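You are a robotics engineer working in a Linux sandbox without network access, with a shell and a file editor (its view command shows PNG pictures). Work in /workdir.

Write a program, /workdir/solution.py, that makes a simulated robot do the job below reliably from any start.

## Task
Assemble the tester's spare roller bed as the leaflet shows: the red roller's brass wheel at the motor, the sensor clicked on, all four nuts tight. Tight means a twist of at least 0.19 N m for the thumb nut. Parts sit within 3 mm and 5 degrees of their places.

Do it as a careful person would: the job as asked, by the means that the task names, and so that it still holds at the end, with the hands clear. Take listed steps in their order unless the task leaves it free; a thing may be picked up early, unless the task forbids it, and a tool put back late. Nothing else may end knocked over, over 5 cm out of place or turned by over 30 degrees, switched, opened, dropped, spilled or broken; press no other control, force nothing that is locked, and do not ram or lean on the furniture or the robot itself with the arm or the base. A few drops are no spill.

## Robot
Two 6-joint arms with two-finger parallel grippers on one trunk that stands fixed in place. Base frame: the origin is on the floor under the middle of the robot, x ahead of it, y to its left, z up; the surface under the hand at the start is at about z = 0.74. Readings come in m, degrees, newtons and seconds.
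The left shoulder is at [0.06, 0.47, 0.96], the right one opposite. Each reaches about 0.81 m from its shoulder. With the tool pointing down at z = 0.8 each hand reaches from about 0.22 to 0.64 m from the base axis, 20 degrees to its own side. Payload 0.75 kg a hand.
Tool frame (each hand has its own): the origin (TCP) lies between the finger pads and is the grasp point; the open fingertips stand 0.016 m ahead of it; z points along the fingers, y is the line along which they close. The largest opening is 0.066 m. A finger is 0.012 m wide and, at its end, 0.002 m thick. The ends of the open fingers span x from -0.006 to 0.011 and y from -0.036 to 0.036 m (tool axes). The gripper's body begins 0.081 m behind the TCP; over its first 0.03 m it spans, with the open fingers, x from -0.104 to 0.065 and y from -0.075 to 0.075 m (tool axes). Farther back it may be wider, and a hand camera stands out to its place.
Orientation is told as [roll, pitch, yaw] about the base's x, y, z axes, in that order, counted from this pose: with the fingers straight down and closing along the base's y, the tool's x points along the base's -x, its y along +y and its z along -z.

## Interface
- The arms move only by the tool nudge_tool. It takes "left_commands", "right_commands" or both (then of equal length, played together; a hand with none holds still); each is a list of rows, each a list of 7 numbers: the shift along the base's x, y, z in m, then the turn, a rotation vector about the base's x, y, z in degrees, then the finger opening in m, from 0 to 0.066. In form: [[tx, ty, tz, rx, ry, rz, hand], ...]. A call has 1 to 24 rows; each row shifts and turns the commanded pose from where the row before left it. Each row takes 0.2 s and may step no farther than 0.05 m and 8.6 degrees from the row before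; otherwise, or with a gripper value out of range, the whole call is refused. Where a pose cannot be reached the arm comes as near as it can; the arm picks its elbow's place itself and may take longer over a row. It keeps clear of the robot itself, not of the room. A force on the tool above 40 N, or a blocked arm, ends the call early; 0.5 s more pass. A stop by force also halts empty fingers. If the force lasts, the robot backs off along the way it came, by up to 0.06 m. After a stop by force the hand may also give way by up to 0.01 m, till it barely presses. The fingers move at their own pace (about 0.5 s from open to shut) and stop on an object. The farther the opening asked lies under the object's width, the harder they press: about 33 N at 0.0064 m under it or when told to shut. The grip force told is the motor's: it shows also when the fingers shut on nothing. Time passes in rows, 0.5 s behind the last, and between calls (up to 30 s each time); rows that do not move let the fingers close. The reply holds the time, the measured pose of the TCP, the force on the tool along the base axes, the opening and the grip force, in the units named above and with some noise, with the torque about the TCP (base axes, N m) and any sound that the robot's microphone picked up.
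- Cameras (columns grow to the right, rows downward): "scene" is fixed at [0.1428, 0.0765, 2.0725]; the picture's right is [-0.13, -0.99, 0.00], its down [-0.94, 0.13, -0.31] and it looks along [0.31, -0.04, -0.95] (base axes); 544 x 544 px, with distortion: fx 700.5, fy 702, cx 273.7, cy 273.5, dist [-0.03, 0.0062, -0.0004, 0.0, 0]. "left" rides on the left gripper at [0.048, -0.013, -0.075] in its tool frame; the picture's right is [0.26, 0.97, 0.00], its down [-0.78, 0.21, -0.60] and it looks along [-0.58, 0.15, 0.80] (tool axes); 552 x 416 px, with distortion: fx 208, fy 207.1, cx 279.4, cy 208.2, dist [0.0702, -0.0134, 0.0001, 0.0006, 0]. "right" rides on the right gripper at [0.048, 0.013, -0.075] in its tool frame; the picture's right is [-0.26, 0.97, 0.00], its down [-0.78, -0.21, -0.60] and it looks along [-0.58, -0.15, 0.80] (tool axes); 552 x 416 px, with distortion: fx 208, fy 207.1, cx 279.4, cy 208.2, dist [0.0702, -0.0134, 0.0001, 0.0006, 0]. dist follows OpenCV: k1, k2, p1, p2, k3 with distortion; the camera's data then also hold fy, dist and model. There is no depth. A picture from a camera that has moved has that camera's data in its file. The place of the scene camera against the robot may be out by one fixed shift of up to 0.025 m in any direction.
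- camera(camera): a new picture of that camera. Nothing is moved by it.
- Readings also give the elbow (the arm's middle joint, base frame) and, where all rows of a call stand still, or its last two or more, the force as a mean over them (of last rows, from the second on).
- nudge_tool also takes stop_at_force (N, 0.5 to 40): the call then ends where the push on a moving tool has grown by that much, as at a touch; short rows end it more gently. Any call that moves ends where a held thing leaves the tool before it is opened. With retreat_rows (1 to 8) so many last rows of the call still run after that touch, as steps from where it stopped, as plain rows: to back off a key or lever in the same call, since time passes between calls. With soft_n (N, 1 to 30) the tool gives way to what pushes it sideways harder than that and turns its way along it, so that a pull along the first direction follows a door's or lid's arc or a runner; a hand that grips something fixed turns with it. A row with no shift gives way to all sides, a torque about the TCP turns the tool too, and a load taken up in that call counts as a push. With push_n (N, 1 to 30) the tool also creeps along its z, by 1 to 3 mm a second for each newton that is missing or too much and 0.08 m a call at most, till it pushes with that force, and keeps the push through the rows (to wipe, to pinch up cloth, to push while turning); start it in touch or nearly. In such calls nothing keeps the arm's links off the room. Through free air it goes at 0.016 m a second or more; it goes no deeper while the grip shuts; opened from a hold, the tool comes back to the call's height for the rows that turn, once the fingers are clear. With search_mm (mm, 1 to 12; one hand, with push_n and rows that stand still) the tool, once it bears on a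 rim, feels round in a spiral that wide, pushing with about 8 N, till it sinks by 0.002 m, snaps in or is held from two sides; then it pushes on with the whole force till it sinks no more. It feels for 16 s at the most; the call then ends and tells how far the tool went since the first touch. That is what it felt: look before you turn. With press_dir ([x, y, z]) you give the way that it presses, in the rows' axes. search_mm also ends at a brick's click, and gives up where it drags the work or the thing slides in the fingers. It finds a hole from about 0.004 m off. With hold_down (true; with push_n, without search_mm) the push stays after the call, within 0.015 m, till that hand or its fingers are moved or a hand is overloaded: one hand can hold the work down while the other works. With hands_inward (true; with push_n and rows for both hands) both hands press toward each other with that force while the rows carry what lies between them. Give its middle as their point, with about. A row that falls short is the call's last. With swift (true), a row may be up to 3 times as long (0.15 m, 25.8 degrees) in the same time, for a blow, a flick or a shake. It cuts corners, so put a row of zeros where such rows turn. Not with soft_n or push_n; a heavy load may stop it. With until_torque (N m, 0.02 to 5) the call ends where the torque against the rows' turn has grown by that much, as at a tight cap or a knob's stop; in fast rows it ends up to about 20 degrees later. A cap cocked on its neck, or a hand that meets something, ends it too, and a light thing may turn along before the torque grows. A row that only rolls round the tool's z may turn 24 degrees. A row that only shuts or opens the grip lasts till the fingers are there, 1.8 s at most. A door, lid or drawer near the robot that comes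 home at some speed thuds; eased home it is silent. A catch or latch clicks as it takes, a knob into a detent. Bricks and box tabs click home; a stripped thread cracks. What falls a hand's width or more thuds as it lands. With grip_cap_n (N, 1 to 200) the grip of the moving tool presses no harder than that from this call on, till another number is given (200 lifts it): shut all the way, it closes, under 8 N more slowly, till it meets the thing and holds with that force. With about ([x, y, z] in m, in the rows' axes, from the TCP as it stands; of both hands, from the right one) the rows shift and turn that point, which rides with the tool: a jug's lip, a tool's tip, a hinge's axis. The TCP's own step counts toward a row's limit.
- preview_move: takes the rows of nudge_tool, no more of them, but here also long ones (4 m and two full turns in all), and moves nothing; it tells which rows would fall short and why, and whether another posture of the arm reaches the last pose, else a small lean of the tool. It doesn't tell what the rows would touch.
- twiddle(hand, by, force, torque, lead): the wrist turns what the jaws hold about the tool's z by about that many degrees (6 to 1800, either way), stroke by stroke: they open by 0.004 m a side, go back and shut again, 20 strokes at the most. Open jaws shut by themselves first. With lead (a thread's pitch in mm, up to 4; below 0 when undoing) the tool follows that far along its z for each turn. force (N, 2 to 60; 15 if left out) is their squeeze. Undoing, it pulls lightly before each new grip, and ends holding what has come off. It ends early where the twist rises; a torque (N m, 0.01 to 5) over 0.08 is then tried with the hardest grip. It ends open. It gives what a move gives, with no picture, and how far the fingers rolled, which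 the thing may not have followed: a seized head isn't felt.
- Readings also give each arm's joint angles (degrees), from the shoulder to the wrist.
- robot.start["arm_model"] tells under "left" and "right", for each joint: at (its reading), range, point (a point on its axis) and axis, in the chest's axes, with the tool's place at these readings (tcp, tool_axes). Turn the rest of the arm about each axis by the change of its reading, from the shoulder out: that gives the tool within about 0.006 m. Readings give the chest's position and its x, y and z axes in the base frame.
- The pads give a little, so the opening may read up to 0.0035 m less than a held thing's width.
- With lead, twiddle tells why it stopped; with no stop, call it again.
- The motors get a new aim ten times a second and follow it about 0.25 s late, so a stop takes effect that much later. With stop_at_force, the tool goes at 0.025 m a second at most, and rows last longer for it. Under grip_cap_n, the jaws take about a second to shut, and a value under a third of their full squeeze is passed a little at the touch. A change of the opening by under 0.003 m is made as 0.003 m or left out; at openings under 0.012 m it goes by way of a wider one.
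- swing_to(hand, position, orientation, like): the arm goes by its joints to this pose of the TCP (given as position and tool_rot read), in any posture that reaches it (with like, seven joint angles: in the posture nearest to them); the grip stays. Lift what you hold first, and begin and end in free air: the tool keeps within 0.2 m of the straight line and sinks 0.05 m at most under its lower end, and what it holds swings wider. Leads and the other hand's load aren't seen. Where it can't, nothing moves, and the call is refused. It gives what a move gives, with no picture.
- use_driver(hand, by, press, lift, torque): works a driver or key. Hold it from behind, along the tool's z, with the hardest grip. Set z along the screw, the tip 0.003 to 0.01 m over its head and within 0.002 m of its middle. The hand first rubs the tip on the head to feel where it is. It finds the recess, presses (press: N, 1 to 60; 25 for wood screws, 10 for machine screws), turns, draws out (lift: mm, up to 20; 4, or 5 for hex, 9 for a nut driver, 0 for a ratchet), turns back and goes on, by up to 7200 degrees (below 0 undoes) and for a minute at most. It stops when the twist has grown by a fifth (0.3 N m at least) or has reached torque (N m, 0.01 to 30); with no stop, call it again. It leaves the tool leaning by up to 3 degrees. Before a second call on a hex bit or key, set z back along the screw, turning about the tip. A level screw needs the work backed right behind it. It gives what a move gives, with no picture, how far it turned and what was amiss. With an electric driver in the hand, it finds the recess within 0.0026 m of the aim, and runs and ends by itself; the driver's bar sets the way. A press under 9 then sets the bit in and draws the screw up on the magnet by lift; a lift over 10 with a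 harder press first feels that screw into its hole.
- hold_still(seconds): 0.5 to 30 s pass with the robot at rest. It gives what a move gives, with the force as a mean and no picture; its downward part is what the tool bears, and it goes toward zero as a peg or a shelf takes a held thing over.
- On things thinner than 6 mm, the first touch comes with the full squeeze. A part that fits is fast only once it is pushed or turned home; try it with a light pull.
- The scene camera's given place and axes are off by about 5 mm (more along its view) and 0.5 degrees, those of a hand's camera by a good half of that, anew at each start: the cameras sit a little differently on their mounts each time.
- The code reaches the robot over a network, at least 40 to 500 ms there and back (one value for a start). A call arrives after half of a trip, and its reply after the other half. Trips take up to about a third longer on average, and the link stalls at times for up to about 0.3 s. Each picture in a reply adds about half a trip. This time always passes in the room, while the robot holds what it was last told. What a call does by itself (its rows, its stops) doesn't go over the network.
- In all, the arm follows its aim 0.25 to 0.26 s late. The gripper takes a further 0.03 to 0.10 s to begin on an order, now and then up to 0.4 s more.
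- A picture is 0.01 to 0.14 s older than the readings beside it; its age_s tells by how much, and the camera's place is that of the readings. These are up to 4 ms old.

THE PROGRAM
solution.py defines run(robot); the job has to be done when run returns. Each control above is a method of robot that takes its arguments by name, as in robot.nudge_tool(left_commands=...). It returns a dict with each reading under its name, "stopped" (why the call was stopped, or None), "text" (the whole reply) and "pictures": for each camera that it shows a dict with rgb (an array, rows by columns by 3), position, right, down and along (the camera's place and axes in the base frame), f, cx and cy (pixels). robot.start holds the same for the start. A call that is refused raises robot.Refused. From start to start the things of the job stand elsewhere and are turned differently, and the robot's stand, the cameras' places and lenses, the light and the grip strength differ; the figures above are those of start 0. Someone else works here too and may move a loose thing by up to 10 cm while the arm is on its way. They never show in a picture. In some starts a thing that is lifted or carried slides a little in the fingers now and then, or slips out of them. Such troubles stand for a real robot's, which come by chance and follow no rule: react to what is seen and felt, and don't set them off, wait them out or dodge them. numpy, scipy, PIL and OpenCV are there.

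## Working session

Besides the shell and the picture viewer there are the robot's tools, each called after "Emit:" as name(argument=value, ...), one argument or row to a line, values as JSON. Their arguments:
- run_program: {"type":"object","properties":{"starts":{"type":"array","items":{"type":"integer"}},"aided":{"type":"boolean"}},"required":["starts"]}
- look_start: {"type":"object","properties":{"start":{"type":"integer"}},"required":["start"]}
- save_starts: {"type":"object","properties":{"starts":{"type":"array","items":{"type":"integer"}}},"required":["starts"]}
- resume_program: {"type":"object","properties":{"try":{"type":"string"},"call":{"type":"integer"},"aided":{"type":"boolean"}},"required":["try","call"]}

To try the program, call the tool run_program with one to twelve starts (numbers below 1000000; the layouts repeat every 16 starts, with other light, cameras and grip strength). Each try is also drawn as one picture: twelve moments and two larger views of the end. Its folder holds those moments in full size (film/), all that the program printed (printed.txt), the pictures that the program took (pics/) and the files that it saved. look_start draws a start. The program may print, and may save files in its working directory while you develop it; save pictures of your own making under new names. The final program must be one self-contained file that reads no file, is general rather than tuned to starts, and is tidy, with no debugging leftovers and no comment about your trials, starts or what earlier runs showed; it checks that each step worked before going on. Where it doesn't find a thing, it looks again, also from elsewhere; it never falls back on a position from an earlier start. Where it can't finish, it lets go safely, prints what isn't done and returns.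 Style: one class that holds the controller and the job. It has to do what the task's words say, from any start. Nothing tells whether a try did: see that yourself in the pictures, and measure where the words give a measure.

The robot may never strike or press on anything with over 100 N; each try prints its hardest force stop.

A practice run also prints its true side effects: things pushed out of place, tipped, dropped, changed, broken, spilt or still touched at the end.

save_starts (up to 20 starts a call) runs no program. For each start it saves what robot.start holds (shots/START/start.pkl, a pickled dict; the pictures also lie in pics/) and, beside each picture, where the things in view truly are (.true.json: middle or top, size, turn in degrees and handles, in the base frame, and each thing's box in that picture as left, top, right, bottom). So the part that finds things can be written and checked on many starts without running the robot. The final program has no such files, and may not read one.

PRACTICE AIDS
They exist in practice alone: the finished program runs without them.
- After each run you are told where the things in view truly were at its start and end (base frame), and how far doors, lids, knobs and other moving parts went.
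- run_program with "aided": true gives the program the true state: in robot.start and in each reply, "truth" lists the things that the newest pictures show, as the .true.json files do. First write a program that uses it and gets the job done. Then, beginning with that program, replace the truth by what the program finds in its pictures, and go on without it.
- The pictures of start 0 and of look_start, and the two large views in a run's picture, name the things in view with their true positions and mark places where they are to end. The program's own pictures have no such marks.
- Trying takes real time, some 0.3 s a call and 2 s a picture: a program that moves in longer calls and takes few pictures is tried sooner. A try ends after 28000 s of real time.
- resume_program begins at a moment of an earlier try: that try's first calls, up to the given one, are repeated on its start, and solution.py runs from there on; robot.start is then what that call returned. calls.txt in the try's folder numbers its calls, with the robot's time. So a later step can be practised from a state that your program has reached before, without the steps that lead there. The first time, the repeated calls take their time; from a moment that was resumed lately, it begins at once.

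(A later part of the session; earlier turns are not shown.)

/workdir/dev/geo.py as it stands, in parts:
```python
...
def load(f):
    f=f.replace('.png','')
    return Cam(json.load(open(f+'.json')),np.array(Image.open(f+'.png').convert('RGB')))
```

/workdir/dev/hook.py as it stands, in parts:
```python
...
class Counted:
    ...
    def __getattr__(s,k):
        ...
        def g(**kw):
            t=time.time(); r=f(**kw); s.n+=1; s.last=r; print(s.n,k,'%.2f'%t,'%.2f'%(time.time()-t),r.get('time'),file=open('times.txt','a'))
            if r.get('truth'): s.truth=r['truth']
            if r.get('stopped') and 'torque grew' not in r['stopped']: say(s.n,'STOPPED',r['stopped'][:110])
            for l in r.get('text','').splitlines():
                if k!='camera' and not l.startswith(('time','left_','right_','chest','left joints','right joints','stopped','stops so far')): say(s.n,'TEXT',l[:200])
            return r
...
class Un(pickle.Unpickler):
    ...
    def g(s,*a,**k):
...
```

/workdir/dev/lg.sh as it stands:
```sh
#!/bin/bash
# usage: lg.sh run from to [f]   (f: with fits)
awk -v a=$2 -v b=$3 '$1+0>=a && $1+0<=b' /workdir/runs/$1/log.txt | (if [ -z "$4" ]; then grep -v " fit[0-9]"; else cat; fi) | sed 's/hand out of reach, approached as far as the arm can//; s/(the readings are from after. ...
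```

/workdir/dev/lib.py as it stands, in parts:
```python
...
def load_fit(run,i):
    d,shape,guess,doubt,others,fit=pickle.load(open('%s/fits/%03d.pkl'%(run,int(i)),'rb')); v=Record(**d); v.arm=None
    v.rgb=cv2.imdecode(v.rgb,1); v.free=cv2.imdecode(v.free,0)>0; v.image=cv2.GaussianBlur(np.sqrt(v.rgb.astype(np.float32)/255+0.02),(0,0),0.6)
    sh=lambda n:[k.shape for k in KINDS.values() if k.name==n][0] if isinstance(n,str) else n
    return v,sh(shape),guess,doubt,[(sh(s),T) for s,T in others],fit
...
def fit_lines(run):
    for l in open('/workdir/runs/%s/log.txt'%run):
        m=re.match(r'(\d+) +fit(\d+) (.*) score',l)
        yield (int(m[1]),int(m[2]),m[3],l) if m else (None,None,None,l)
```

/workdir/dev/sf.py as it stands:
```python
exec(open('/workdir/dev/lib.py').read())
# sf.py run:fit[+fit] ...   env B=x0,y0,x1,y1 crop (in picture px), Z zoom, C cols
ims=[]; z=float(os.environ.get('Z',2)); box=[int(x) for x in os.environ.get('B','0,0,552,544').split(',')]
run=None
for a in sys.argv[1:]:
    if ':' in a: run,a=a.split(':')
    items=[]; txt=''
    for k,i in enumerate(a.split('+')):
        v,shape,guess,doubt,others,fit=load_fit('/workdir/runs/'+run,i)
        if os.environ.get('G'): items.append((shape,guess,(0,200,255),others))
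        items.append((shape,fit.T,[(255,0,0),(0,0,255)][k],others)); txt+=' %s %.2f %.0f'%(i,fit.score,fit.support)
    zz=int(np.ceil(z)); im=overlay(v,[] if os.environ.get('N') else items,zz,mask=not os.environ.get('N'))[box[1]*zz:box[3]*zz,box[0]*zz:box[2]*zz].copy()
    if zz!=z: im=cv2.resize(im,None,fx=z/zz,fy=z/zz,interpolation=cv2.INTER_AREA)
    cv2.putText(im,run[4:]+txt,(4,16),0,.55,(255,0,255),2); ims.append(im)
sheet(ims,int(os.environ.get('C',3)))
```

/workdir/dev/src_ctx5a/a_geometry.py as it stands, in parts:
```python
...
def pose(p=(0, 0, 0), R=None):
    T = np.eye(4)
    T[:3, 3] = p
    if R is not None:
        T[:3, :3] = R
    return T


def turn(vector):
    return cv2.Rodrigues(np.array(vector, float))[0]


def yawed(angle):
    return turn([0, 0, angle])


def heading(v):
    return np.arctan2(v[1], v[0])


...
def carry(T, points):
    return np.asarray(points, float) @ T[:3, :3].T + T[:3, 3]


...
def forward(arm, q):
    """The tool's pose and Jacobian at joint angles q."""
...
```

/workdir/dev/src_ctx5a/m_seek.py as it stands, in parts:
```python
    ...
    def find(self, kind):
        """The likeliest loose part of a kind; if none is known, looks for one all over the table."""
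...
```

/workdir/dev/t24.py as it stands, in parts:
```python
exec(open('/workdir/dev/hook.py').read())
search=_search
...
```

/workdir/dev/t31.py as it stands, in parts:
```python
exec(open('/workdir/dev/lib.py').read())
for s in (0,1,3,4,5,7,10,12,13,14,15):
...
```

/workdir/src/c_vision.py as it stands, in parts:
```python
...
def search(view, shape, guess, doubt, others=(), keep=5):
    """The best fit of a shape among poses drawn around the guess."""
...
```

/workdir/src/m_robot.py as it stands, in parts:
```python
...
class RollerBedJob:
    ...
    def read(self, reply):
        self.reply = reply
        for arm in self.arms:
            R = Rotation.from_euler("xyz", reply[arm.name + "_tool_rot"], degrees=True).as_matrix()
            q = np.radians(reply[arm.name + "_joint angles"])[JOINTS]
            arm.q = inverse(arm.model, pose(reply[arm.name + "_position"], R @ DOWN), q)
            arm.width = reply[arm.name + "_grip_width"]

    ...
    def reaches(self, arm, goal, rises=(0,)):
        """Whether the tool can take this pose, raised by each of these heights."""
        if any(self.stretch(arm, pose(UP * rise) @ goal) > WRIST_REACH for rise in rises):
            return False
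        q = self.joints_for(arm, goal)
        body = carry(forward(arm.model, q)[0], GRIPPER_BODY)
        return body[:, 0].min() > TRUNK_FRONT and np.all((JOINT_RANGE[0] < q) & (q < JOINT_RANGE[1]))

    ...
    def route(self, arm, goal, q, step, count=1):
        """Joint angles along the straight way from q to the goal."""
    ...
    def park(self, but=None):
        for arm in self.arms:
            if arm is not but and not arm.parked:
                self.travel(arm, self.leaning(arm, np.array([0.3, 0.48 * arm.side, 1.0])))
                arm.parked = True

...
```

```bash
cd /workdir; dev/lg.sh 034_start4 200 240 f | grep -v "spot_parts\|find_frame" | head -24; echo; dev/lg.sh 034_start14 445 480 f| grep -v "spot_parts\|find_frame" | head -14;  grep -B2 "SETBACK in aim_at" runs/034_start14/log.txt | grep "frame score" | cut -c1-100
```

```text
200 fit_part ==== clamp bar [ 0. -61.] t420
202 fit73 clamp bar score 0.68 sup 96 [-4.09 4.77 -0.27 8.34 2.57 -2.3 ]
202 fit74 clamp bar score 0.60 sup 87 [-0.57 0.11 -9.75 -4.1 1.87 -0.1 ]
203 pick right [ 626.13 -266.24 759.33] tilt 9 lean 23 roll 8 yaw 65
204 fit75 clamp bar score 0.68 sup 97 [ 0.2 0.33 0.65 0.26 1.03 -0.24]
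206 fit76 clamp bar score 0.79 sup 124 [ 0.16 0.53 0.71 -0.6 1.04 -0.2 ]
212 pick -> 0.0154 [ 0.77 0. -1.25 0.05 -0.01 -0.03]
213 fit77 clamp bar score 0.63 sup 56 [ 0.36 -0.03 -1.14 0.08 -0.46 0.25]
216 fit78 clamp bar score 0.72 sup 65 [ 0.26 0.23 0.54 0.03 0.42 -0.2 ]
216 fit79 frame score 0.69 sup 89 [-2.82 0.01 -0.05 0.05 0.34 0.34]
218 fit80 clamp bar score 0.73 sup 65 [ 0.29 0.16 0.43 -0.29 0.3 -0.08]
218 fit81 frame score 0.55 sup 28 [-0.78 1.12 0.57 0.08 0.05 0.16]
218 SETBACK in aim_at : the frame isn't where it was seen
218 recover t454
221 free_place -> [ 0.35 -0.42 0.76] lean 24 roll 0 yaw -30
229 fit82 frame score 0.72 sup 795 [-0.03 -0.74 -0.83 0.01 -0.04 -0.04]
230 fit_part ==== clamp bar [ 0. -61.] t481
232 fit83 clamp bar score 0.83 sup 132 [-3.5 2.39 -9.74 1.48 0.79 0.12]
232 fit84 clamp bar score 0.60 sup 83 [ 1.25 1.19 0.32 1.09 -0.14 -0.42]
233 pick right [ 359.83 -419.82 749.86] tilt 2 lean 2 roll -1 yaw -30
234 fit85 clamp bar score 0.88 sup 138 [-0.67 -0.26 -1.37 0.11 0.4 0.05]
236 fit86 clamp bar score 0.82 sup 127 [ 0.16 -0.17 0.26 -0.03 -0.21 0.07]
240 pick -> 0.0154 [-0.7 0. -0.36 0.04 0.05 -0.05]

445 pick right [ 392.76 -393.42 754.09] tilt 0 lean 0 roll -0 yaw -1
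446 fit143 thumb nut score 0.76 sup 65 [-0.09 0.06 -0.57 -0.05 0.09 0. ]
448 fit144 thumb nut score 0.76 sup 64 [-0.34 0.13 0.51 -0.11 0.2 -0. ]
452 pick -> 0.0232 [ 0.31 0.18 -0.15 0.22 -0.14 -0.22]
453 fit145 thumb nut score 0.76 sup 36 [-1.02 -0.69 0.92 -0.06 0.15 -0.01]
455 fit146 thumb nut score 0.80 sup 38 [ 0.33 0.07 0.65 -0.27 0.56 0.02]
455 fit147 frame score 0.43 sup 130 [ 0.48 -0.83 0.09 -0. -0.11 -0.02]
455 SETBACK in aim_at : the frame isn't where it was seen
455 recover t798
458 free_place -> [ 0.34 -0.18 0.76] lean 1 roll 0 yaw 60
466 fit148 frame score 0.63 sup 564 [-0.82 -1.26 0.92 -0. 0.05 -0.07]
467 fit_part ==== thumb nut [-98. -61.] t817
469 fit149 thumb nut score 0.74 sup 63 [-1.89 -1.27 -2.94 -0. -0.15 -0. ]
470 pick right [ 338.93 -180.08 754.06] tilt 0 lean 0 roll 0 yaw 50
455    fit147 frame score 0.43 sup 130 [ 0.48 -0.83  0.09 -0.   -0.11 -0.02]
482    fit154 frame score 0.44 sup 224 [ 0.69 -1.19 -0.36 -0.01  0.01 -0.08]
709    fit194 frame score 0.31 sup 61 [ 0.03  0.43  0.49  0.11 -0.01  0.12]
734    fit201 frame score 0.44 sup 84 [-0.44  1.35  0.09  0.04  0.02 -0.09]
760    fit208 frame score 0.44 sup 85 [ 0.72  1.26  0.18  0.06  0.01 -0.01]
784    fit215 frame score 0.43 sup 84 [ 1.22  1.14  0.04  0.06 -0.02  0.04]
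808    fit222 frame score 0.45 sup 92 [ 0.89  1.64  0.02  0.06  0.01 -0.15]
833    fit229 frame score 0.44 sup 87 [ 1.8   1.53  0.08  0.05 -0.01 -0.02]
965    fit253 frame score 0.40 sup 68 [ 0.58 -0.62  0.47  0.   -0.11 -0.03]
992    fit260 frame score 0.43 sup 73 [ 0.71  0.15  0.76  0.23 -0.06  0.03]
1021    fit267 frame score 0.40 sup 68 [ 1.06  0.22  0.59  0.21 -0.08  0.13]
1049    fit274 frame score 0.41 sup 63 [ 1.48  0.84  0.48  0.21 -0.08  0.08]
1077    fit281 frame score 0.43 sup 70 [ 1.8   1.48  0.51  0.17 -0.01 -0.09]
1106    fit288 frame score 0.40 sup 68 [ 1.39  0.73  0.48  0.17 -0.08  0.08]
1133    fit295 frame score 0.42 sup 71 [ 1.83  0.45  0.78  0.18 -0.13  0.26]
```

```bash
cd /workdir; dev/lg.sh 034_start5 425 486 f | grep -v "spot_parts\|find_frame\|frame score"| head -30; echo; dev/lg.sh 034_start12 445 490 f | grep -v "spot_parts\|find_frame\|frame score" | head -20; echo; dev/lg.sh 034_start4 750 790 f | grep -v "spot_parts\|find_frame\|frame score" | head -16; echo; dev/lg.sh 034_start7 536 543 f;  dev/lg.sh 034_start7 590 600 f;  dev/lg.sh 034_start1 535 540 f; dev/lg.sh 034_start0 484 494 f
```

```text
425 run_nut -> left False 600 0.023 0.07
428 fit141 thumb nut score 0.83 sup 70 [-0.36 1.01 -0.14 -0.11 -0.01 0. ]
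432 run_nut -> left False 901 0.0232 0.03
435 fit142 thumb nut score 0.85 sup 72 [-0.28 0.84 -0.06 -0.09 0.05 0. ]
442 run_nut -> left False 1201 0.0245 0.06
445 fit143 thumb nut score 0.85 sup 72 [-0.45 0.79 -0.14 -0.1 0.02 0. ]
449 run_nut -> left False 1501 0.023 0.05
452 fit144 thumb nut score 0.89 sup 75 [-0.47 0.95 0.13 -0.09 0.02 -0. ]
456 run_nut -> left False 1801 0.0245 0.01
458 STOPPED stopped in row 12 (left hand): the force on the tool passed its limit at 40 N 
459 fit145 thumb nut score 0.15 sup 7 [ 2.49 3.8 -0.14 0.01 0. -0. ]
459 SETBACK in take_nut : the nut doesn't show on its stud
459 recover t891
464 screw_down ==== t898
467 fit147 thumb nut score 0.88 sup 74 [-5.31 10.96 -0.27 -0.07 -0.07 -0. ]
479 run_nut -> left True 2040 0.0232 -0.26
482 fit148 thumb nut score 0.90 sup 75 [-5.88 12.12 -0.57 -0.08 -0.03 -0. ]
483 TEXT left : row 1 (row 1: joint 2 at its end (1 is at the shoulder); short by 0.007 m and 2.0 degrees)
483 SETBACK in move : a place is out of reach
483 recover t936

446 fit141 thumb nut score 0.82 sup 40 [ 0.03 0.06 0.1 0.16 -0.05 0. ]
448 lower -> True [ 1.04 -0.27 0.09 0.09 0.08 -0.23] lean 2 roll -0 yaw 64 [1.6, 2.3, 0.4]
450 holds_fast -> True
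453 screw_down ==== t891
457 fit143 thumb nut score 0.85 sup 28 [ 0.88 3.62 0.01 -0.06 -0.03 -0. ]
462 TEXT left : row 3 (row 3: the arm would meet the robot's body; short by 0.013 m and 1.0 degrees)
462 SETBACK in move : a place is out of reach
462 recover t912
468 screw_down ==== t922
471 fit145 thumb nut score 0.53 sup 13 [-4.5 -4.6 0.49 -0.03 0.06 0. ]
477 SETBACK in take_nut : the nut wasn't gripped
477 recover t942
484 screw_down ==== t954
487 fit147 thumb nut score 0.31 sup 21 [-1.35 -0.98 -0.11 -0. 0.04 -0. ]
487 SETBACK in take_nut : the nut doesn't show on its stud
487 recover t963

752 fit182 thumb nut score 0.83 sup 70 [-1.78 -0.25 0.12 -0.04 -0.08 -0. ]
758 run_nut -> left False 900 0.0232 0.04
761 fit183 thumb nut score 0.82 sup 69 [-1.93 -0.05 0.15 -0.03 -0.08 0. ]
766 run_nut -> left False 1200 0.0247 0.02
768 STOPPED stopped in row 12 (left hand): the force on the tool passed its limit at 44 N 
769 fit184 thumb nut score 0.83 sup 21 [-11.59 -4.12 0.47 -0.01 0.05 0. ]
770 STOPPED stopped in row 7 (left hand): the force on the tool passed its limit at 40 N 
770 SETBACK in move : stopped in row 7 (left hand): the force on the tool passed its limit at 40 N 
770 recover t1581
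775 screw_down ==== t1589
778 fit186 thumb nut score 0.83 sup 71 [-5.96 -2.73 0.3 0.03 -0.08 0. ]
790 run_nut -> left False 1499 0.0232 0.09

538 fit141 thumb nut score 0.73 sup 60 [ 0.44 -0.86 1.36 0.04 0.04 -0. ]
539 pick right [ 516.44 -130.86 758.36] tilt 0 lean 0 roll 0 yaw 30
540 fit142 thumb nut score 0.51 sup 43 [-0.55 -0.02 0.43 -0.01 0.03 0. ]
542 fit143 thumb nut score 0.01 sup 1 [ 0.01 -0.16 0.02 -0. 0. 0. ]
542 SETBACK in sight_part : the thumb nut isn't where it was seen
542 recover t1079
591 fit155 thumb nut score 0.72 sup 59 [ 1.36 3.15 -0.2 -0.01 0.07 0. ]
596 run_nut -> right False 896 0.0241 0.0
599 fit156 thumb nut score 0.44 sup 37 [ 1.34 2.61 -0.12 -0.07 0.06 0. ]
599 SETBACK in take_nut : the nut doesn't show on its stud
599 recover t1190
535 wring_nut -> 0.31 0.023
537 screw_down -> turned 2172
537 fit_part ==== thumb nut [ 98. -61.] t941
539 fit127 thumb nut score 0.48 sup 41 [-1.89 0.19 1.71 0.09 -0.03 0. ]
539 SETBACK in sight_part : the thumb nut isn't where it was seen
539 recover t947
485 fit156 thumb nut score 0.72 sup 61 [ 0.28 -3.13 -1.27 0.02 -0.35 0. ]
486 pick right [ 438.28 -255.13 755.73] tilt 0 lean 16 roll 0 yaw -0
487 fit157 thumb nut score 0.71 sup 60 [ 0.38 -0.27 -0.66 -0.06 -0.34 -0. ]
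489 fit158 thumb nut score 0.68 sup 58 [-0.38 -0.23 -0.01 -0.25 -0.17 -0. ]
492 pick -> 0.023 [ 0.82 0. 1.05 -0.5 -0. -0.27]
493 fit159 thumb nut score 0.37 sup 19 [ 1.72 0.14 0.78 0.01 -0.55 0.05]
493 SETBACK in sight_held : the thumb nut doesn't sit in the hand as it should
493 recover t863
```

```bash
cd /workdir; Z=1 C=3 B=0,0,552,416 python3 dev/sf.py 034_start4:80+81 034_start14:146+147 194 034_start5:145 034_start4:184 034_start12:143 034_start7:143 156 034_start1:127
```

```text
(no output)
```

View /workdir/pics/a.png

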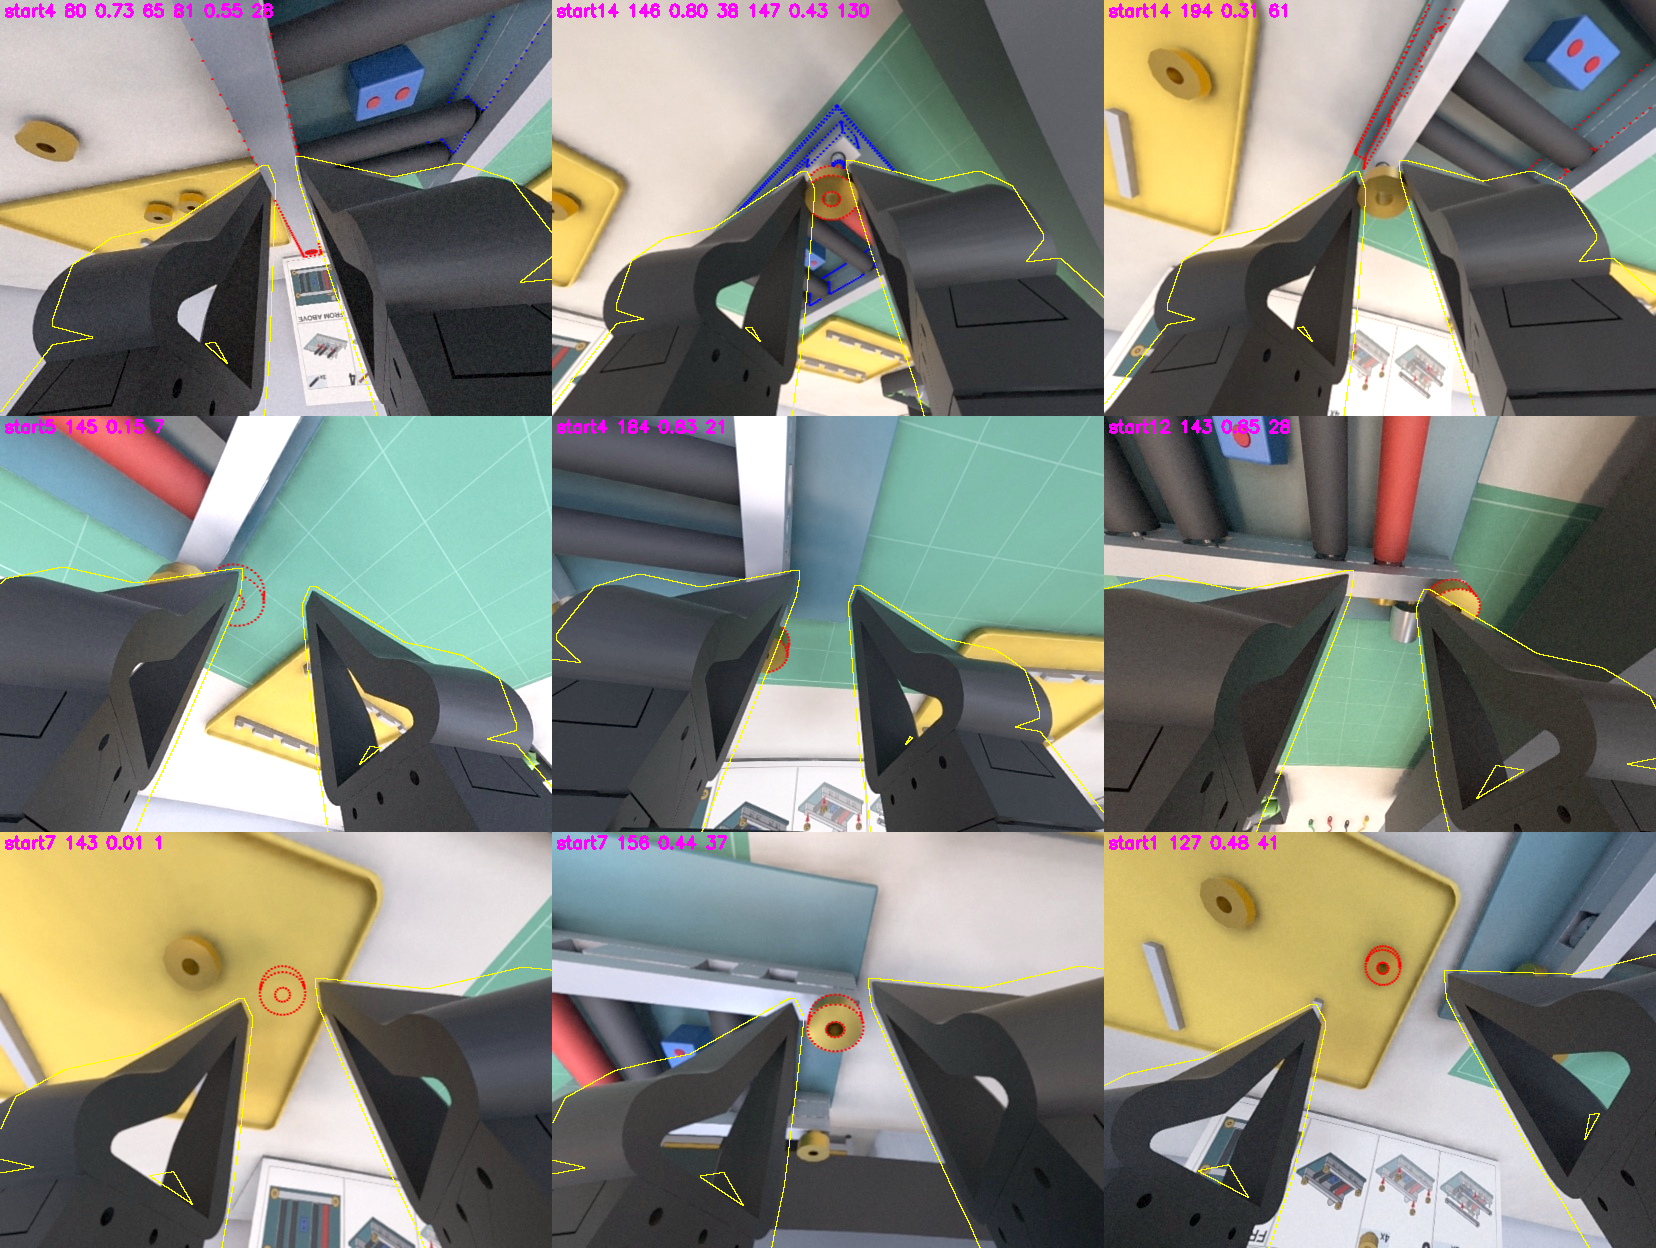

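```bash
cd /workdir; cat > dev/t32.py <<'E'
exec(open('/workdir/dev/hook.py').read())
for s in (1,4,5,7):
    run='034_start%d'%s; on=False
    d,n,tr=Un(open(sorted(glob.glob('runs/%s/ck_*.pkl'%run))[0],'rb')).load()
    L=list(fit_lines(run)); out=[]
    for k,(call,i,name,l) in enumerate(L):
        if 'screw_down ====' in l: on=True; out=[]
        if on and ('screw_down ->' in l or 'SETBACK' in l): on=False; print(s,arm.name,*out)
        if on and name=='thumb nut':
            v,shape,guess,doubt,others,fit=load_fit('runs/'+run,i)
            nxt=next((x[3] for x in L[k:] if 'run_nut' in x[3]),'')
            if len(out)<2 and nxt: arm=d['left'] if 'left' in nxt else d['right']
            tool=v.T@inv(arm.mount); nut=(v.T@fit.T)[:3,3]; e=(carry(tool,(0,0,0.016))-nut)*1e3
            out.append('(%.0f %.0f %.0f|%.0f)'%(*e[:2],e[2]+11,np.degrees(np.arccos(-tool[2,2]))))
E
python3 dev/t32.py
python3 - <<'E'
s=open('/workdir/dev/hook.py').read()
s=s.replace("""            if r.get('truth'): s.truth=r['truth']
""","""            if r.get('truth'): s.truth=r['truth']
            if 'JOB' in globals() and hasattr(JOB,'state'): pickle.dump((s.n,k,kw,{a:b for a,b in r.items() if a not in('pictures','text')},[(a.aim,a.sag) for a in JOB.arms],JOB.state,[f.name for f in traceback.extract_stack() if f.filename=='all.py']),open('calls.pkl','ab'))
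""").replace("LOG=[];","import traceback\nLOG=[];")
s+='''def load_calls(run):
    f=open('/workdir/runs/%s/calls.pkl'%run,'rb'); out=[]
    while True:
        try: out.append(Record(**dict(zip('n k kw r arms state stack'.split(),pickle.load(f)))))
        except EOFError: return out
'''
open('/workdir/dev/hook.py','w').write(s)
E
cat > solution.py <<'E'
exec(open('/workdir/dev/hook.py').read())
def run(robot):
    j=RollerBedJob(robot); j.park(); arm=j.right; rng=np.random.default_rng(1); out=[]
    C=forward(arm.model,arm.aim)[0]
    for k in range(330):
        y=rng.uniform(-0.42,0.1); z=rng.choice([0.77,0.8,0.87]); lean=rng.choice([0,0,10,20,30,45]); d=rng.uniform(0,2*np.pi)
        if rng.random()<0.7: d=heading(np.array([0.25,y,0])-arm.shoulder)+rng.normal()*0.8
        yaw=heading(np.array([0.25,y,0])-arm.shoulder)+rng.uniform(-2.6,2.6)
        R=turn(yawed(d)@(0,-np.radians(lean),0))@yawed(yaw)@DOWN
        A=pose((0.38,y,z),R)
        if not j.reaches(arm,A): A=pose((0.32,y,z),R)
        if not j.reaches(arm,A): continue
        path=j.route(arm,A,arm.aim,0.3); path=path[len(path)//4::max(1,len(path)//4)][:4]+[path[-1]]
        P=[C]+[forward(arm.model,q)[0] for q in path]; n0=len(P)-1
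        P+=[pose((-0.0125*i,0,0))@P[-1] for i in range(1,19)]
        rows=[[*(g[:3]),*np.degrees(g[3:]),0.066] for g in (gap(a,b) for a,b in zip(P,P[1:]))]
        try: t=robot.preview_move(right_commands=np.array(rows).tolist())['text']
        except robot.Refused as e: t='REFUSED '+str(e)
        out.append((P,n0,t,path[-1]))
    pickle.dump((out,arm.model),open('probe.pkl','wb'))
E
```

```text
1 left (-9 8 -11|6) (-3 3 -10|2) (-0 0 1|0) (-0 0 -0|0) (-1 -1 -1|0) (0 -3 3|0) (0 -2 4|0) (-2 3 -2|1)
1 right (0 -2 32|1) (-1 -2 1|1) (-1 -0 2|0) (1 1 4|0) (2 1 3|0) (-1 1 0|0) (1 0 2|1) (-2 0 1|0) (-2 -1 4|1) (-1 -0 4|0) (0 1 7|0) (-1 0 6|0) (0 1 4|0)
1 left (6 15 18|1) (-1 1 1|0) (-1 -1 1|0) (-1 2 -1|0) (0 2 1|0) (0 1 1|0) (-2 0 0|0) (-1 0 0|2)
1 right (-0 -1 31|1) (-0 -3 0|0) (-2 -2 0|0) (-1 -2 1|0) (1 -1 2|0) (-2 -2 1|0) (1 -1 1|0) (0 -1 -2|2)
4 right (-1 -2 30|1) (2 0 3|0) (2 2 4|0) (2 1 3|0) (2 1 3|0) (1 1 3|0) (2 1 2|0) (0 -1 4|2) (3 0 -1|0) (0 -1 1|2)
4 left (3 7 22|1) (1 3 -0|0) (-1 3 1|0) (-1 2 1|0) (-0 3 0|0) (0 3 1|0) (-2 3 -1|0) (-0 1 1|0) (0 0 2|0)
4 right (-0 1 33|1) (1 -1 6|0) (1 1 4|0) (2 0 7|0) (1 0 4|0) (2 1 5|0) (3 -1 3|0) (3 2 3|0) (2 -0 1|1) (-1 1 2|0)
4 left (3 6 24|1) (1 3 5|0) (0 0 8|0) (1 -1 6|1) (-21 27 -13|4)
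4 left (-7 5 28|3) (-0 -1 7|0) (-1 0 7|0) (-3 2 -6|6)
5 left (-3 2 19|1) (-1 1 2|0) (-1 1 1|0) (0 1 3|0) (1 -1 5|1) (-1 -1 1|0) (-5 17 -5|3)
5 left (-2 13 20|2) (-2 3 -1|5)
5 right (-5 12 19|2) (-8 -3 -2|1)
5 right (-2 -1 34|1) (-2 0 4|0) (-0 0 2|0) (1 2 6|0) (2 -0 4|0) (-0 -0 1|0) (1 0 6|1) (1 -0 4|0) (-2 -0 2|1)
5 left (5 8 23|1) (-1 1 1|0) (-0 1 1|0) (-0 -1 3|0) (-1 -1 2|1) (-1 2 1|0) (-2 1 2|0) (-1 2 1|0) (-0 -1 1|0)
7 left (-3 3 30|1) (1 0 1|0) (0 0 0|0) (-0 0 1|0) (-0 1 2|0) (-0 1 0|0) (-1 2 -0|0) (-1 1 0|2)
7 left (3 4 30|1) (-0 -1 1|0) (-0 -1 0|1) (0 -2 3|0) (0 0 0|0) (0 -1 1|0) (-0 -3 2|1) (1 -2 2|0) (-0 1 1|0)
7 right (0 -2 31|1) (2 -1 1|1) (1 0 2|0) (1 -1 0|0) (2 1 2|0) (-1 -0 1|0) (1 0 3|0) (0 0 0|2)
7 right (1 -3 32|2) (4 1 0|0) (3 1 -0|0) (5 1 1|0)
7 right (2 -4 32|1) (3 0 0|0) (2 1 -0|0) (3 0 0|0) (5 -1 -4|1) (-0 2 1|0)
```

Emit:
run_program(
  starts=[2],
  aided=true,
)

```text
start 2: the program ran to its end; ended at 131 s after 295 calls; force stops 0; side effects: none; picture: runs/035_start2/film.png
truly, at the start (base frame, m): roller bed frame middle [0.43, 0.048, 0.77], turned -103.0 degrees; drive roller middle [0.549, 0.302, 0.759], turned -82.0 degrees; idle roller middle [0.528, 0.396, 0.759], turned -82.0 degrees; idle roller middle [0.535, 0.349, 0.759], turned -82.0 degrees; idle roller middle [0.548, 0.254, 0.759], turned -82.0 degrees; clamp bar middle [0.53, -0.235, 0.758], turned -90.0 degrees; clamp bar middle [0.58, -0.235, 0.758], turned -90.0 degrees; speed sensor middle [0.455, -0.335, 0.756], turned -90.0 degrees; thumb nut middle [0.465, -0.133, 0.751], turned 90.0 degrees; thumb nut middle [0.443, -0.185, 0.751], turned 90.0 degrees; thumb nut middle [0.467, -0.268, 0.751], turned 48.0 degrees; thumb nut middle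 [0.303, -0.337, 0.747], turned -54.0 degrees; clamp tray middle [0.51, -0.235, 0.746], turned -90.0 degrees; roller tray middle [0.538, 0.324, 0.748], turned -82.0 degrees
truly, at the end (base frame, m): roller bed frame middle [0.43, 0.048, 0.77], turned -103.0 degrees; drive roller middle [0.549, 0.302, 0.759], turned -82.0 degrees; idle roller middle [0.528, 0.396, 0.759], turned -82.0 degrees; idle roller middle [0.535, 0.349, 0.759], turned -82.0 degrees; idle roller middle [0.548, 0.254, 0.759], turned -82.0 degrees; clamp bar middle [0.53, -0.235, 0.758], turned -90.0 degrees; clamp bar middle [0.58, -0.235, 0.758], turned -90.0 degrees; speed sensor middle [0.455, -0.335, 0.756], turned -90.0 degrees; thumb nut middle [0.465, -0.133, 0.751], turned 90.0 degrees; thumb nut middle [0.443, -0.185, 0.751], turned 90.0 degrees; thumb nut middle [0.467, -0.268, 0.751], turned 48.0 degrees; thumb nut middle [0.303, -0.337, 0.747], turned -54.0 degrees; playmat middle [0.486, 0.562, 0.76], its own corners [[0.415, 0.656, 0.745], [0.433, 0.478, 0.746], [0.558, 0.467, 0.778], [0.546, 0.656, 0.745]], 29% lying open; mat tray middle [0.485, 0.565, 0.757], turned -90.0 degrees; roller tray middle [0.538, 0.324, 0.748], turned -82.0 degrees; clamp tray middle [0.51, -0.235, 0.746], turned -90.0 degrees
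```

```bash
cd /workdir; cat > dev/t33.py <<'E'
exec(open('/workdir/dev/lib.py').read())
out,model=pickle.load(open('runs/035_start2/probe.pkl','rb'))
print(len(out)); print(out[0][2][:900]); print(out[5][2][:900])
import collections
print(collections.Counter(re.sub(r'[\d.]+','#',t)[:110] for _,_,t,_ in out).most_common(8))
E
python3 dev/t33.py
```

```text
293
right hand would fall short: row 5, 6, 7, 8, 9, 10, 11, 12, 13, 14, 15, 16, 17, 18 (row 5: the arm can't take that pose from this posture; short by 0.03 m and 9.0 degrees; another posture of the arm reaches the last pose)
right hand would fall short: row 16, 17, 18, 19, 20, 21, 22, 23 (row 16: the arm would meet the robot's body; short by 0.003 m and 0.0 degrees; no clear posture reaches the last pose from here)
[('every row is in reach', 101), ("right hand would fall short: row #, #, #, #, #, # (row #: the arm would meet the robot's body; short by # m an", 46), ("right hand would fall short: row #, #, #, #, #, #, # (row #: the arm would meet the robot's body; short by # m", 46), ("right hand would fall short: row #, #, #, #, # (row #: the arm would meet the robot's body; short by # m and #", 24), ("right hand would fall short: row #, #, #, #, #, #, #, # (row #: the arm would meet the robot's body; short by ", 14), ("right hand would fall short: row #, #, #, # (row #: the arm would meet the robot's body; short by # m and # de", 14), ("right hand would fall short: row #, #, #, #, #, #, #, #, # (row #: the arm would meet the robot's body; short ", 9), ("right hand would fall short: row #, #, #, #, #, #, #, #, #, # (row #: the arm would meet the robot's body; sho", 9)]
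```

```bash
cd /workdir; cat > dev/t33.py <<'E'
exec(open('/workdir/dev/lib.py').read())
out,model=pickle.load(open('runs/035_start2/probe.pkl','rb'))
D=[];free=[]
for P,n0,t,q in out:
    m=re.search(r"\(row (\d+): the arm would meet the robot's body; short by ([\d.]+) m and ([\d.]+)",t)
    if m and int(m[1])>n0:
        T=pose((float(m[2]),0,0))@P[int(m[1])]; D.append(T)
    elif 'every' in t: free.append(P[-1])
    elif not m: print(t[:30],t[t.find('('):][:100],n0)
pickle.dump((D,free),open('dev/trunk.pkl','wb'))
rows=[]
for T in D:
    b=carry(T,GRIPPER_BODY); w=carry(T,(0,0,-0.2)); k=b[:,0].argmin()
    rows.append((T[1,3],b[k,0],b[k,1],b[k,2],w[0],w[1],np.degrees(np.arccos(-T[2,2])),np.degrees(heading(-T[:3,0]))))
rows=np.array(sorted(rows)); 
for r in rows[::3]: print('y %.2f body %.3f %.2f %.2f wrist %.3f %.2f lean %.0f yaw %.0f'%tuple(r))
print('free y',np.percentile([T[1,3] for T in free],[0,50,90,95,100]))
E
python3 dev/t33.py
```

```text
right hand would fall short: r (row 5: the arm can't take that pose from this posture; short by 0.03 m and 9.0 degrees; another pos 5
right hand would fall short: r (row 4: the arm can't take that pose from this posture; short by 0.024 m and 13.0 degrees; no clear  4
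right hand would fall short: r (row 21: joint 4 at its end (1 is at the shoulder); short by 0.012 m and 0.0 degrees; another postur 5
right hand would fall short: r (row 18: joint 6 at its end (1 is at the shoulder); short by 0.012 m and 0.0 degrees; no clear postu 5
right hand would fall short: r (row 15: joint 6 at its end (1 is at the shoulder); short by 0.012 m and 0.0 degrees; no clear postu 5
right hand would fall short: r (row 4: joint 6 at its end (1 is at the shoulder); short by 0.035 m and 8.0 degrees; no clear postur 5
right hand would fall short: r (row 3: joint 6 at its end (1 is at the shoulder); short by 0.011 m and 2.0 degrees; no clear postur 5
right hand would fall short: r (row 3: the arm can't take that pose from this posture; short by 0.016 m and 4.0 degrees; no clear p 5
right hand would fall short: r (row 10: joint 6 at its end (1 is at the shoulder); short by 0.011 m and 0.0 degrees; no clear postu 5
right hand would fall short: r (row 3: the arm can't take that pose from this posture; short by 0.018 m and 3.0 degrees; no clear p 5
right hand would fall short: r (row 4: the arm can't take that pose from this posture; short by 0.037 m and 18.0 degrees; no clear  5
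right hand would fall short: r (row 4: joint 6 at its end (1 is at the shoulder); short by 0.099 m and 21.0 degrees; no clear postu 4
right hand would fall short: r (row 14: joint 6 at its end (1 is at the shoulder); short by 0.014 m and 1.0 degrees; no clear postu 5
right hand would fall short: r (row 5: the arm can't take that pose from this posture; short by 0.03 m and 11.0 degrees; no clear p 5
y -0.42 body 0.080 -0.41 0.96 wrist 0.191 -0.42 lean 0 yaw 153
y -0.41 body 0.131 -0.42 0.89 wrist 0.229 -0.41 lean 0 yaw -43
y -0.40 body 0.140 -0.37 0.89 wrist 0.233 -0.40 lean 0 yaw -69
y -0.39 body 0.147 -0.37 0.91 wrist 0.269 -0.34 lean 20 yaw 53
y -0.39 body 0.133 -0.47 0.85 wrist 0.164 -0.42 lean 20 yaw -5
y -0.38 body 0.140 -0.40 0.88 wrist 0.210 -0.32 lean 20 yaw -105
y -0.37 body 0.130 -0.43 0.89 wrist 0.231 -0.41 lean 10 yaw -27
y -0.36 body 0.109 -0.44 0.87 wrist 0.140 -0.48 lean 45 yaw 85
y -0.35 body 0.124 -0.33 0.89 wrist 0.222 -0.39 lean 10 yaw 139
y -0.33 body 0.132 -0.33 0.89 wrist 0.231 -0.33 lean 0 yaw -52
y -0.32 body 0.176 -0.36 0.85 wrist 0.175 -0.25 lean 45 yaw 85
y -0.32 body 0.130 -0.32 0.89 wrist 0.228 -0.32 lean 0 yaw -45
y -0.31 body 0.156 -0.25 0.85 wrist 0.248 -0.28 lean 10 yaw -76
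y -0.30 body 0.147 -0.35 0.89 wrist 0.234 -0.30 lean 0 yaw -102
y -0.30 body 0.149 -0.38 0.82 wrist 0.210 -0.44 lean 45 yaw 73
y -0.29 body 0.160 -0.35 0.86 wrist 0.238 -0.29 lean 0 yaw 87
y -0.28 body 0.161 -0.35 0.86 wrist 0.238 -0.28 lean 0 yaw 88
y -0.27 body 0.154 -0.33 0.89 wrist 0.231 -0.27 lean 0 yaw -92
y -0.26 body 0.156 -0.36 0.83 wrist 0.249 -0.40 lean 45 yaw 73
y -0.26 body 0.155 -0.22 0.80 wrist 0.142 -0.24 lean 45 yaw 36
y -0.25 body 0.145 -0.27 0.82 wrist 0.206 -0.28 lean 20 yaw 55
y -0.24 body 0.161 -0.30 0.86 wrist 0.239 -0.24 lean 0 yaw 87
y -0.23 body 0.143 -0.23 0.91 wrist 0.259 -0.24 lean 10 yaw -55
y -0.23 body 0.108 -0.23 0.84 wrist 0.201 -0.24 lean 10 yaw -159
y -0.21 body 0.124 -0.15 0.88 wrist 0.206 -0.17 lean 10 yaw 26
y -0.20 body 0.141 -0.20 0.86 wrist 0.240 -0.20 lean 0 yaw -46
y -0.19 body 0.154 -0.22 0.85 wrist 0.246 -0.29 lean 30 yaw 123
y -0.18 body 0.126 -0.12 0.89 wrist 0.207 -0.18 lean 0 yaw 14
y -0.18 body 0.144 -0.24 0.83 wrist 0.243 -0.32 lean 45 yaw -37
y -0.17 body 0.135 -0.26 0.86 wrist 0.200 -0.24 lean 20 yaw -9
y -0.17 body 0.155 -0.14 0.87 wrist 0.256 -0.20 lean 10 yaw 108
y -0.16 body 0.138 -0.20 0.86 wrist 0.228 -0.16 lean 0 yaw -26
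y -0.16 body 0.146 -0.17 0.87 wrist 0.258 -0.18 lean 10 yaw 50
y -0.15 body 0.154 -0.11 0.87 wrist 0.270 -0.06 lean 30 yaw 55
y -0.14 body 0.142 -0.12 0.85 wrist 0.225 -0.16 lean 10 yaw 117
y -0.13 body 0.131 -0.15 0.85 wrist 0.196 -0.21 lean 30 yaw -50
y -0.13 body 0.172 -0.05 0.81 wrist 0.252 -0.03 lean 30 yaw 139
y -0.12 body 0.213 -0.11 0.93 wrist 0.353 -0.16 lean 45 yaw -79
y -0.11 body 0.097 -0.15 0.85 wrist 0.173 -0.16 lean 20 yaw 166
y -0.11 body 0.141 -0.07 0.89 wrist 0.233 -0.11 lean 0 yaw 109
y -0.10 body 0.194 -0.10 0.79 wrist 0.235 -0.10 lean 30 yaw -155
y -0.09 body 0.109 -0.08 0.85 wrist 0.176 -0.11 lean 20 yaw 147
y -0.08 body 0.107 -0.06 0.86 wrist 0.217 -0.08 lean 0 yaw -168
y -0.07 body 0.130 -0.11 0.86 wrist 0.205 -0.13 lean 20 yaw -38
y -0.06 body 0.140 0.01 0.86 wrist 0.210 -0.06 lean 0 yaw 4
y -0.05 body 0.149 -0.09 0.87 wrist 0.271 -0.14 lean 30 yaw 47
y -0.04 body 0.138 -0.02 0.86 wrist 0.228 -0.08 lean 10 yaw 26
y -0.03 body 0.150 -0.09 0.89 wrist 0.296 -0.14 lean 45 yaw 163
y -0.00 body 0.139 0.00 0.86 wrist 0.238 -0.04 lean 10 yaw 37
y 0.00 body 0.105 -0.00 0.89 wrist 0.216 0.00 lean 0 yaw -155
y 0.01 body 0.139 -0.03 0.86 wrist 0.231 0.01 lean 0 yaw -28
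y 0.01 body 0.145 -0.04 0.85 wrist 0.253 -0.09 lean 30 yaw 47
y 0.02 body 0.140 -0.02 0.89 wrist 0.233 0.02 lean 0 yaw 69
y 0.03 body 0.106 0.01 0.89 wrist 0.216 0.03 lean nan yaw -153
y 0.03 body 0.176 -0.08 0.86 wrist 0.303 -0.08 lean 45 yaw 75
y 0.04 body 0.101 -0.00 0.84 wrist 0.200 -0.02 lean 20 yaw 167
y 0.05 body 0.139 0.05 0.87 wrist 0.247 -0.01 lean 20 yaw 32
y 0.07 body 0.187 0.04 0.79 wrist 0.232 0.03 lean 30 yaw -147
y 0.08 body 0.135 0.07 0.88 wrist 0.224 0.01 lean 20 yaw -57
y 0.10 body 0.134 0.11 0.86 wrist 0.192 0.07 lean 20 yaw 116
free y [-0.34 -0.14  0.01  0.05  0.1 ]/workdir/dev/t33.py:14: RuntimeWarning: invalid value encountered in arccos
  rows.append((T[1,3],b[k,0],b[k,1],b[k,2],w[0],w[1],np.degrees(np.arccos(-T[2,2])),np.degrees(heading(-T[:3,0]))))
```

```bash
cd /workdir; cat > dev/t34.py <<'E'
exec(open('/workdir/dev/lib.py').read())
from scipy.optimize import least_squares
D,free=pickle.load(open('dev/trunk.pkl','rb')); D=np.array([T for T in D if T[1,3]>-0.34]); print(len(D))
up=D[D[:,2,2]<-0.9999]
print([(int(np.degrees(heading(-T[:3,0]))),int(T[0,3]*1e3),int(T[1,3]*100),int(T[2,3]*100)) for T in sorted(up,key=lambda T:heading(-T[:3,0]))])
rng=np.random.default_rng(0)
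def model(p,D): p=p.reshape(-1,4); return (D[:,0,:3]@p[:,:3].T+D[:,0,3:]-p[:,3]).min(1)
for K in (4,5,6):
    best=None
    for t in range(25):
        p0=np.array([(-0.06,0,-0.1,0.15),(0.06,0.01,-0.1,0.15),(0,0.05,-0.08,.15),(0,-0.05,-0.08,.15),(0,0,-0.2,0.16),(0,0,0,0.14)])[:K]+rng.normal(size=(K,4))*0.015
        r=least_squares(lambda p:np.r_[model(p,D),(p-p0.ravel())*0.01],p0.ravel(),loss='soft_l1',f_scale=0.003)
        if best is None or r.cost<best.cost: best=r
    e=model(best.x,D)*1e3; print(K,np.percentile(e,[0,5,25,50,75,95,100])); print((best.x.reshape(-1,4)*1e3).round())
for T,x in zip(D,e):
    if abs(x)>5: print('%.0f'%x,T[:3,3],'lean %.0f'%np.degrees(np.arccos(-T[2,2]*.99999)),T[0,:3])
E
python3 dev/t34.py
```

```text
151
[(-171, 203, -17, 80), (-168, 216, -7, 76), (-159, 224, -10, 76), (-155, 215, 0, 79), (-152, 216, 2, 79), (-102, 233, -30, 79), (-92, 231, -27, 80), (-88, 237, -20, 77), (-86, 238, -28, 76), (-71, 242, -12, 76), (-51, 231, -33, 79), (-46, 239, -19, 77), (-45, 227, -11, 79), (-44, 228, -31, 79), (-38, 224, -26, 80), (-30, 232, -15, 76), (-28, 231, 0, 76), (-25, 228, -16, 77), (-12, 205, -4, 79), (-5, 210, -15, 77), (1, 195, -20, 80), (2, 207, -30, 76), (4, 209, -5, 76), (4, 198, -29, 79), (7, 212, -19, 77), (9, 203, -10, 79), (13, 218, 1, 76), (14, 207, -18, 80), (15, 220, -5, 76), (22, 213, 2, 79), (24, 226, 0, 76), (37, 224, 2, 79), (38, 235, 0, 76), (54, 241, 0, 76), (60, 231, -15, 79), (62, 243, 2, 76), (69, 232, 1, 79), (83, 232, -16, 79), (87, 237, -29, 76), (87, 238, -24, 76), (88, 237, -28, 76), (109, 232, -10, 79), (122, 241, -31, 77), (123, 231, -32, 79), (130, 229, -10, 79), (156, 215, -3, 79)]
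4 [-96.4  -12.3   -5.69   0.39   3.6   15.4   43.56]
[[-179. -127. -294.   -2.]
 [  27.   41. -127.  178.]
 [  -0.   35.  -49.  209.]
 [  26.  -58.  -47.  179.]]
5 [-97.25 -11.02  -5.2    0.29   3.23  14.53  44.4 ]
[[ -55.  -53.  -87.  146.]
 [  29.   54. -111.  175.]
 [  -1.   36.  -48.  207.]
 [  24.  -55.  -49.  183.]
 [ -88.  -61. -358.   63.]]
6 [-97.59 -11.09  -5.22   0.3    3.4   14.56  44.35]
[[ -42.  -51.  -88.  159.]
 [  29.   54. -112.  174.]
 [  -1.   36.  -48.  207.]
 [  24.  -55.  -49.  183.]
 [ -80.  -59. -330.   78.]
 [ -12.    1.   -4.  136.]]
-16 [ 0.25 -0.02  0.8 ] lean 20 [-0.53 -0.81  0.25]
-6 [ 0.22 -0.07  0.8 ] lean 10 [ 0.66 -0.73 -0.15]
-7 [ 0.23 -0.16  0.8 ] lean 0 [-0.5  -0.87  0.  ]
-9 [ 0.24 -0.19  0.8 ] lean 10 [-0.27 -0.95  0.17]
9 [ 0.22 -0.11  0.77] lean 0 [0.94 0.35 0.  ]
6 [ 0.25 -0.14  0.8 ] lean 30 [-0.83  0.46  0.33]
-5 [ 0.23 -0.27  0.8 ] lean 0 [0.04 1.   0.  ]
-8 [ 0.2  -0.31  0.8 ] lean 10 [-0.96  0.24 -0.17]
15 [0.27 0.06 0.77] lean 20 [-0.63  0.73  0.27]
10 [0.26 0.06 0.77] lean 30 [-0.53  0.84  0.09]
-6 [0.24 0.08 0.8 ] lean 20 [-0.53  0.84  0.07]
24 [ 0.22 -0.12  0.8 ] lean 45 [-0.17  0.71 -0.68]
9 [ 0.26 -0.08  0.77] lean 20 [-0.72  0.65  0.23]
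7 [0.24 0.01 0.77] lean 30 [-0.64 -0.76 -0.08]
-5 [ 0.24 -0.32  0.8 ] lean 10 [-0.17  0.98  0.14]
-6 [ 0.23 -0.1   0.8 ] lean 0 [ 0.65 -0.76  0.  ]
-30 [0.34 0.05 0.8 ] lean 45 [0.7  0.08 0.71]
-9 [ 0.23 -0.33  0.8 ] lean 0 [-0.62  0.78  0.  ]
-7 [ 0.23 -0.17  0.8 ] lean 10 [-0.37 -0.93 -0.01]
25 [ 0.27 -0.19  0.77] lean 20 [-0.94 -0.06  0.33]
10 [ 0.33 -0.1   0.77] lean 30 [0.81 0.3  0.5 ]
-9 [0.2  0.03 0.8 ] lean 10 [-0.97  0.18 -0.17]
10 [0.23 0.01 0.77] lean 45 [-0.83 -0.55 -0.1 ]
23 [ 0.32 -0.13  0.8 ] lean 45 [0.89 0.02 0.46]
-6 [ 0.23 -0.11  0.8 ] lean 20 [ 0.95 -0.17  0.27]
-10 [ 0.23 -0.32  0.8 ] lean 0 [-0.71  0.7   0.  ]
14 [ 0.26 -0.19  0.77] lean 30 [ 0.49 -0.87  0.05]
-9 [0.21 0.03 0.8 ] lean 0 [-0.92 -0.38  0.  ]
15 [ 0.26 -0.25  0.77] lean 30 [-0.66  0.71  0.24]
-11 [ 0.23 -0.12  0.8 ] lean 0 [-0.71  0.71  0.  ]
6 [ 0.23 -0.    0.77] lean 10 [-0.8  -0.6  -0.02]
6 [0.32 0.07 0.77] lean 30 [0.73 0.5  0.46]
-8 [0.23 0.02 0.8 ] lean 0 [-0.35 -0.94  0.  ]
-36 [ 0.21 -0.31  0.87] lean 30 [0.22 0.93 0.29]
6 [0.24 0.   0.77] lean 0 [-0.58 -0.81  0.  ]
-8 [ 0.23 -0.11  0.8 ] lean 0 [ 0.33 -0.94  0.  ]
-11 [ 0.22 -0.27  0.8 ] lean 0 [-0.78  0.62  0.  ]
-9 [ 0.23 -0.16  0.8 ] lean 30 [-0.94  0.08  0.33]
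6 [ 0.22 -0.03  0.77] lean 10 [-0.83 -0.53 -0.17]
8 [ 0.3  -0.32  0.8 ] lean 45 [-0.08 -0.79  0.6 ]
-7 [ 0.24 -0.15  0.8 ] lean 10 [-0.27  0.95  0.14]
44 [ 0.29 -0.13  0.77] lean 30 [ 0.68 -0.72  0.17]
-5 [ 0.28 -0.26  0.8 ] lean 45 [-0.65 -0.29  0.7 ]
-10 [ 0.23 -0.16  0.8 ] lean 0 [-0.11 -0.99  0.  ]
-9 [ 0.23 -0.04  0.8 ] lean 10 [-0.14 -0.99 -0.01]
17 [ 0.27 -0.22  0.77] lean 20 [ 0.34 -0.92  0.21]
-6 [ 0.23 -0.32  0.8 ] lean 0 [ 0.55 -0.84  0.  ]
7 [ 0.22 -0.08  0.77] lean 0 [0.98 0.2  0.  ]
-12 [ 0.21 -0.05  0.8 ] lean 0 [-0.98  0.22  0.  ]
-7 [ 0.22 -0.23  0.8 ] lean 10 [-0.57  0.81 -0.17]
-5 [ 0.22 -0.13  0.8 ] lean 20 [-0.71 -0.69 -0.18]
-6 [ 0.22 -0.04  0.8 ] lean 0 [ 0.91 -0.4   0.  ]
-5 [ 0.24 -0.28  0.77] lean 0 [-0.03 -1.    0.  ]
15 [ 0.27 -0.13  0.77] lean 30 [-0.16 -0.97  0.18]
-5 [ 0.24 -0.29  0.77] lean 0 [-0.05 -1.    0.  ]
13 [0.25 0.09 0.77] lean 20 [-0.96 -0.22  0.17]
7 [ 0.23 -0.14  0.77] lean 10 [-0.72 -0.67 -0.17]
-11 [ 0.2 -0.3  0.8] lean 0 [-1.   -0.08  0.  ]
11 [ 0.27 -0.27  0.77] lean 45 [-0.33 -0.92  0.2 ]
14 [ 0.28 -0.04  0.77] lean 30 [-0.85 -0.15  0.5 ]
-11 [ 0.22 -0.21  0.8 ] lean 10 [-0.9  -0.43  0.08]
-7 [ 0.28 -0.21  0.8 ] lean 30 [-0.26 -0.83  0.49]
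-10 [ 0.2 -0.1  0.8] lean 0 [-0.98 -0.17  0.  ]
-5 [0.22 0.01 0.8 ] lean 20 [-0.17 -0.94 -0.28]
-98 [ 0.16 -0.31  0.87] lean 30 [-0.38  0.85  0.38]
-12 [ 0.2 -0.2  0.8] lean 0 [-1.   -0.02  0.  ]
-11 [0.23 0.   0.8 ] lean 10 [-0.58 -0.81  0.09]
-6 [0.22 0.03 0.8 ] lean 0 [-0.79 -0.62  0.  ]
5 [ 0.27 -0.12  0.77] lean 20 [-0.32 -0.89  0.33]
-9 [ 0.21 -0.18  0.8 ] lean 0 [-0.97 -0.25  0.  ]
```

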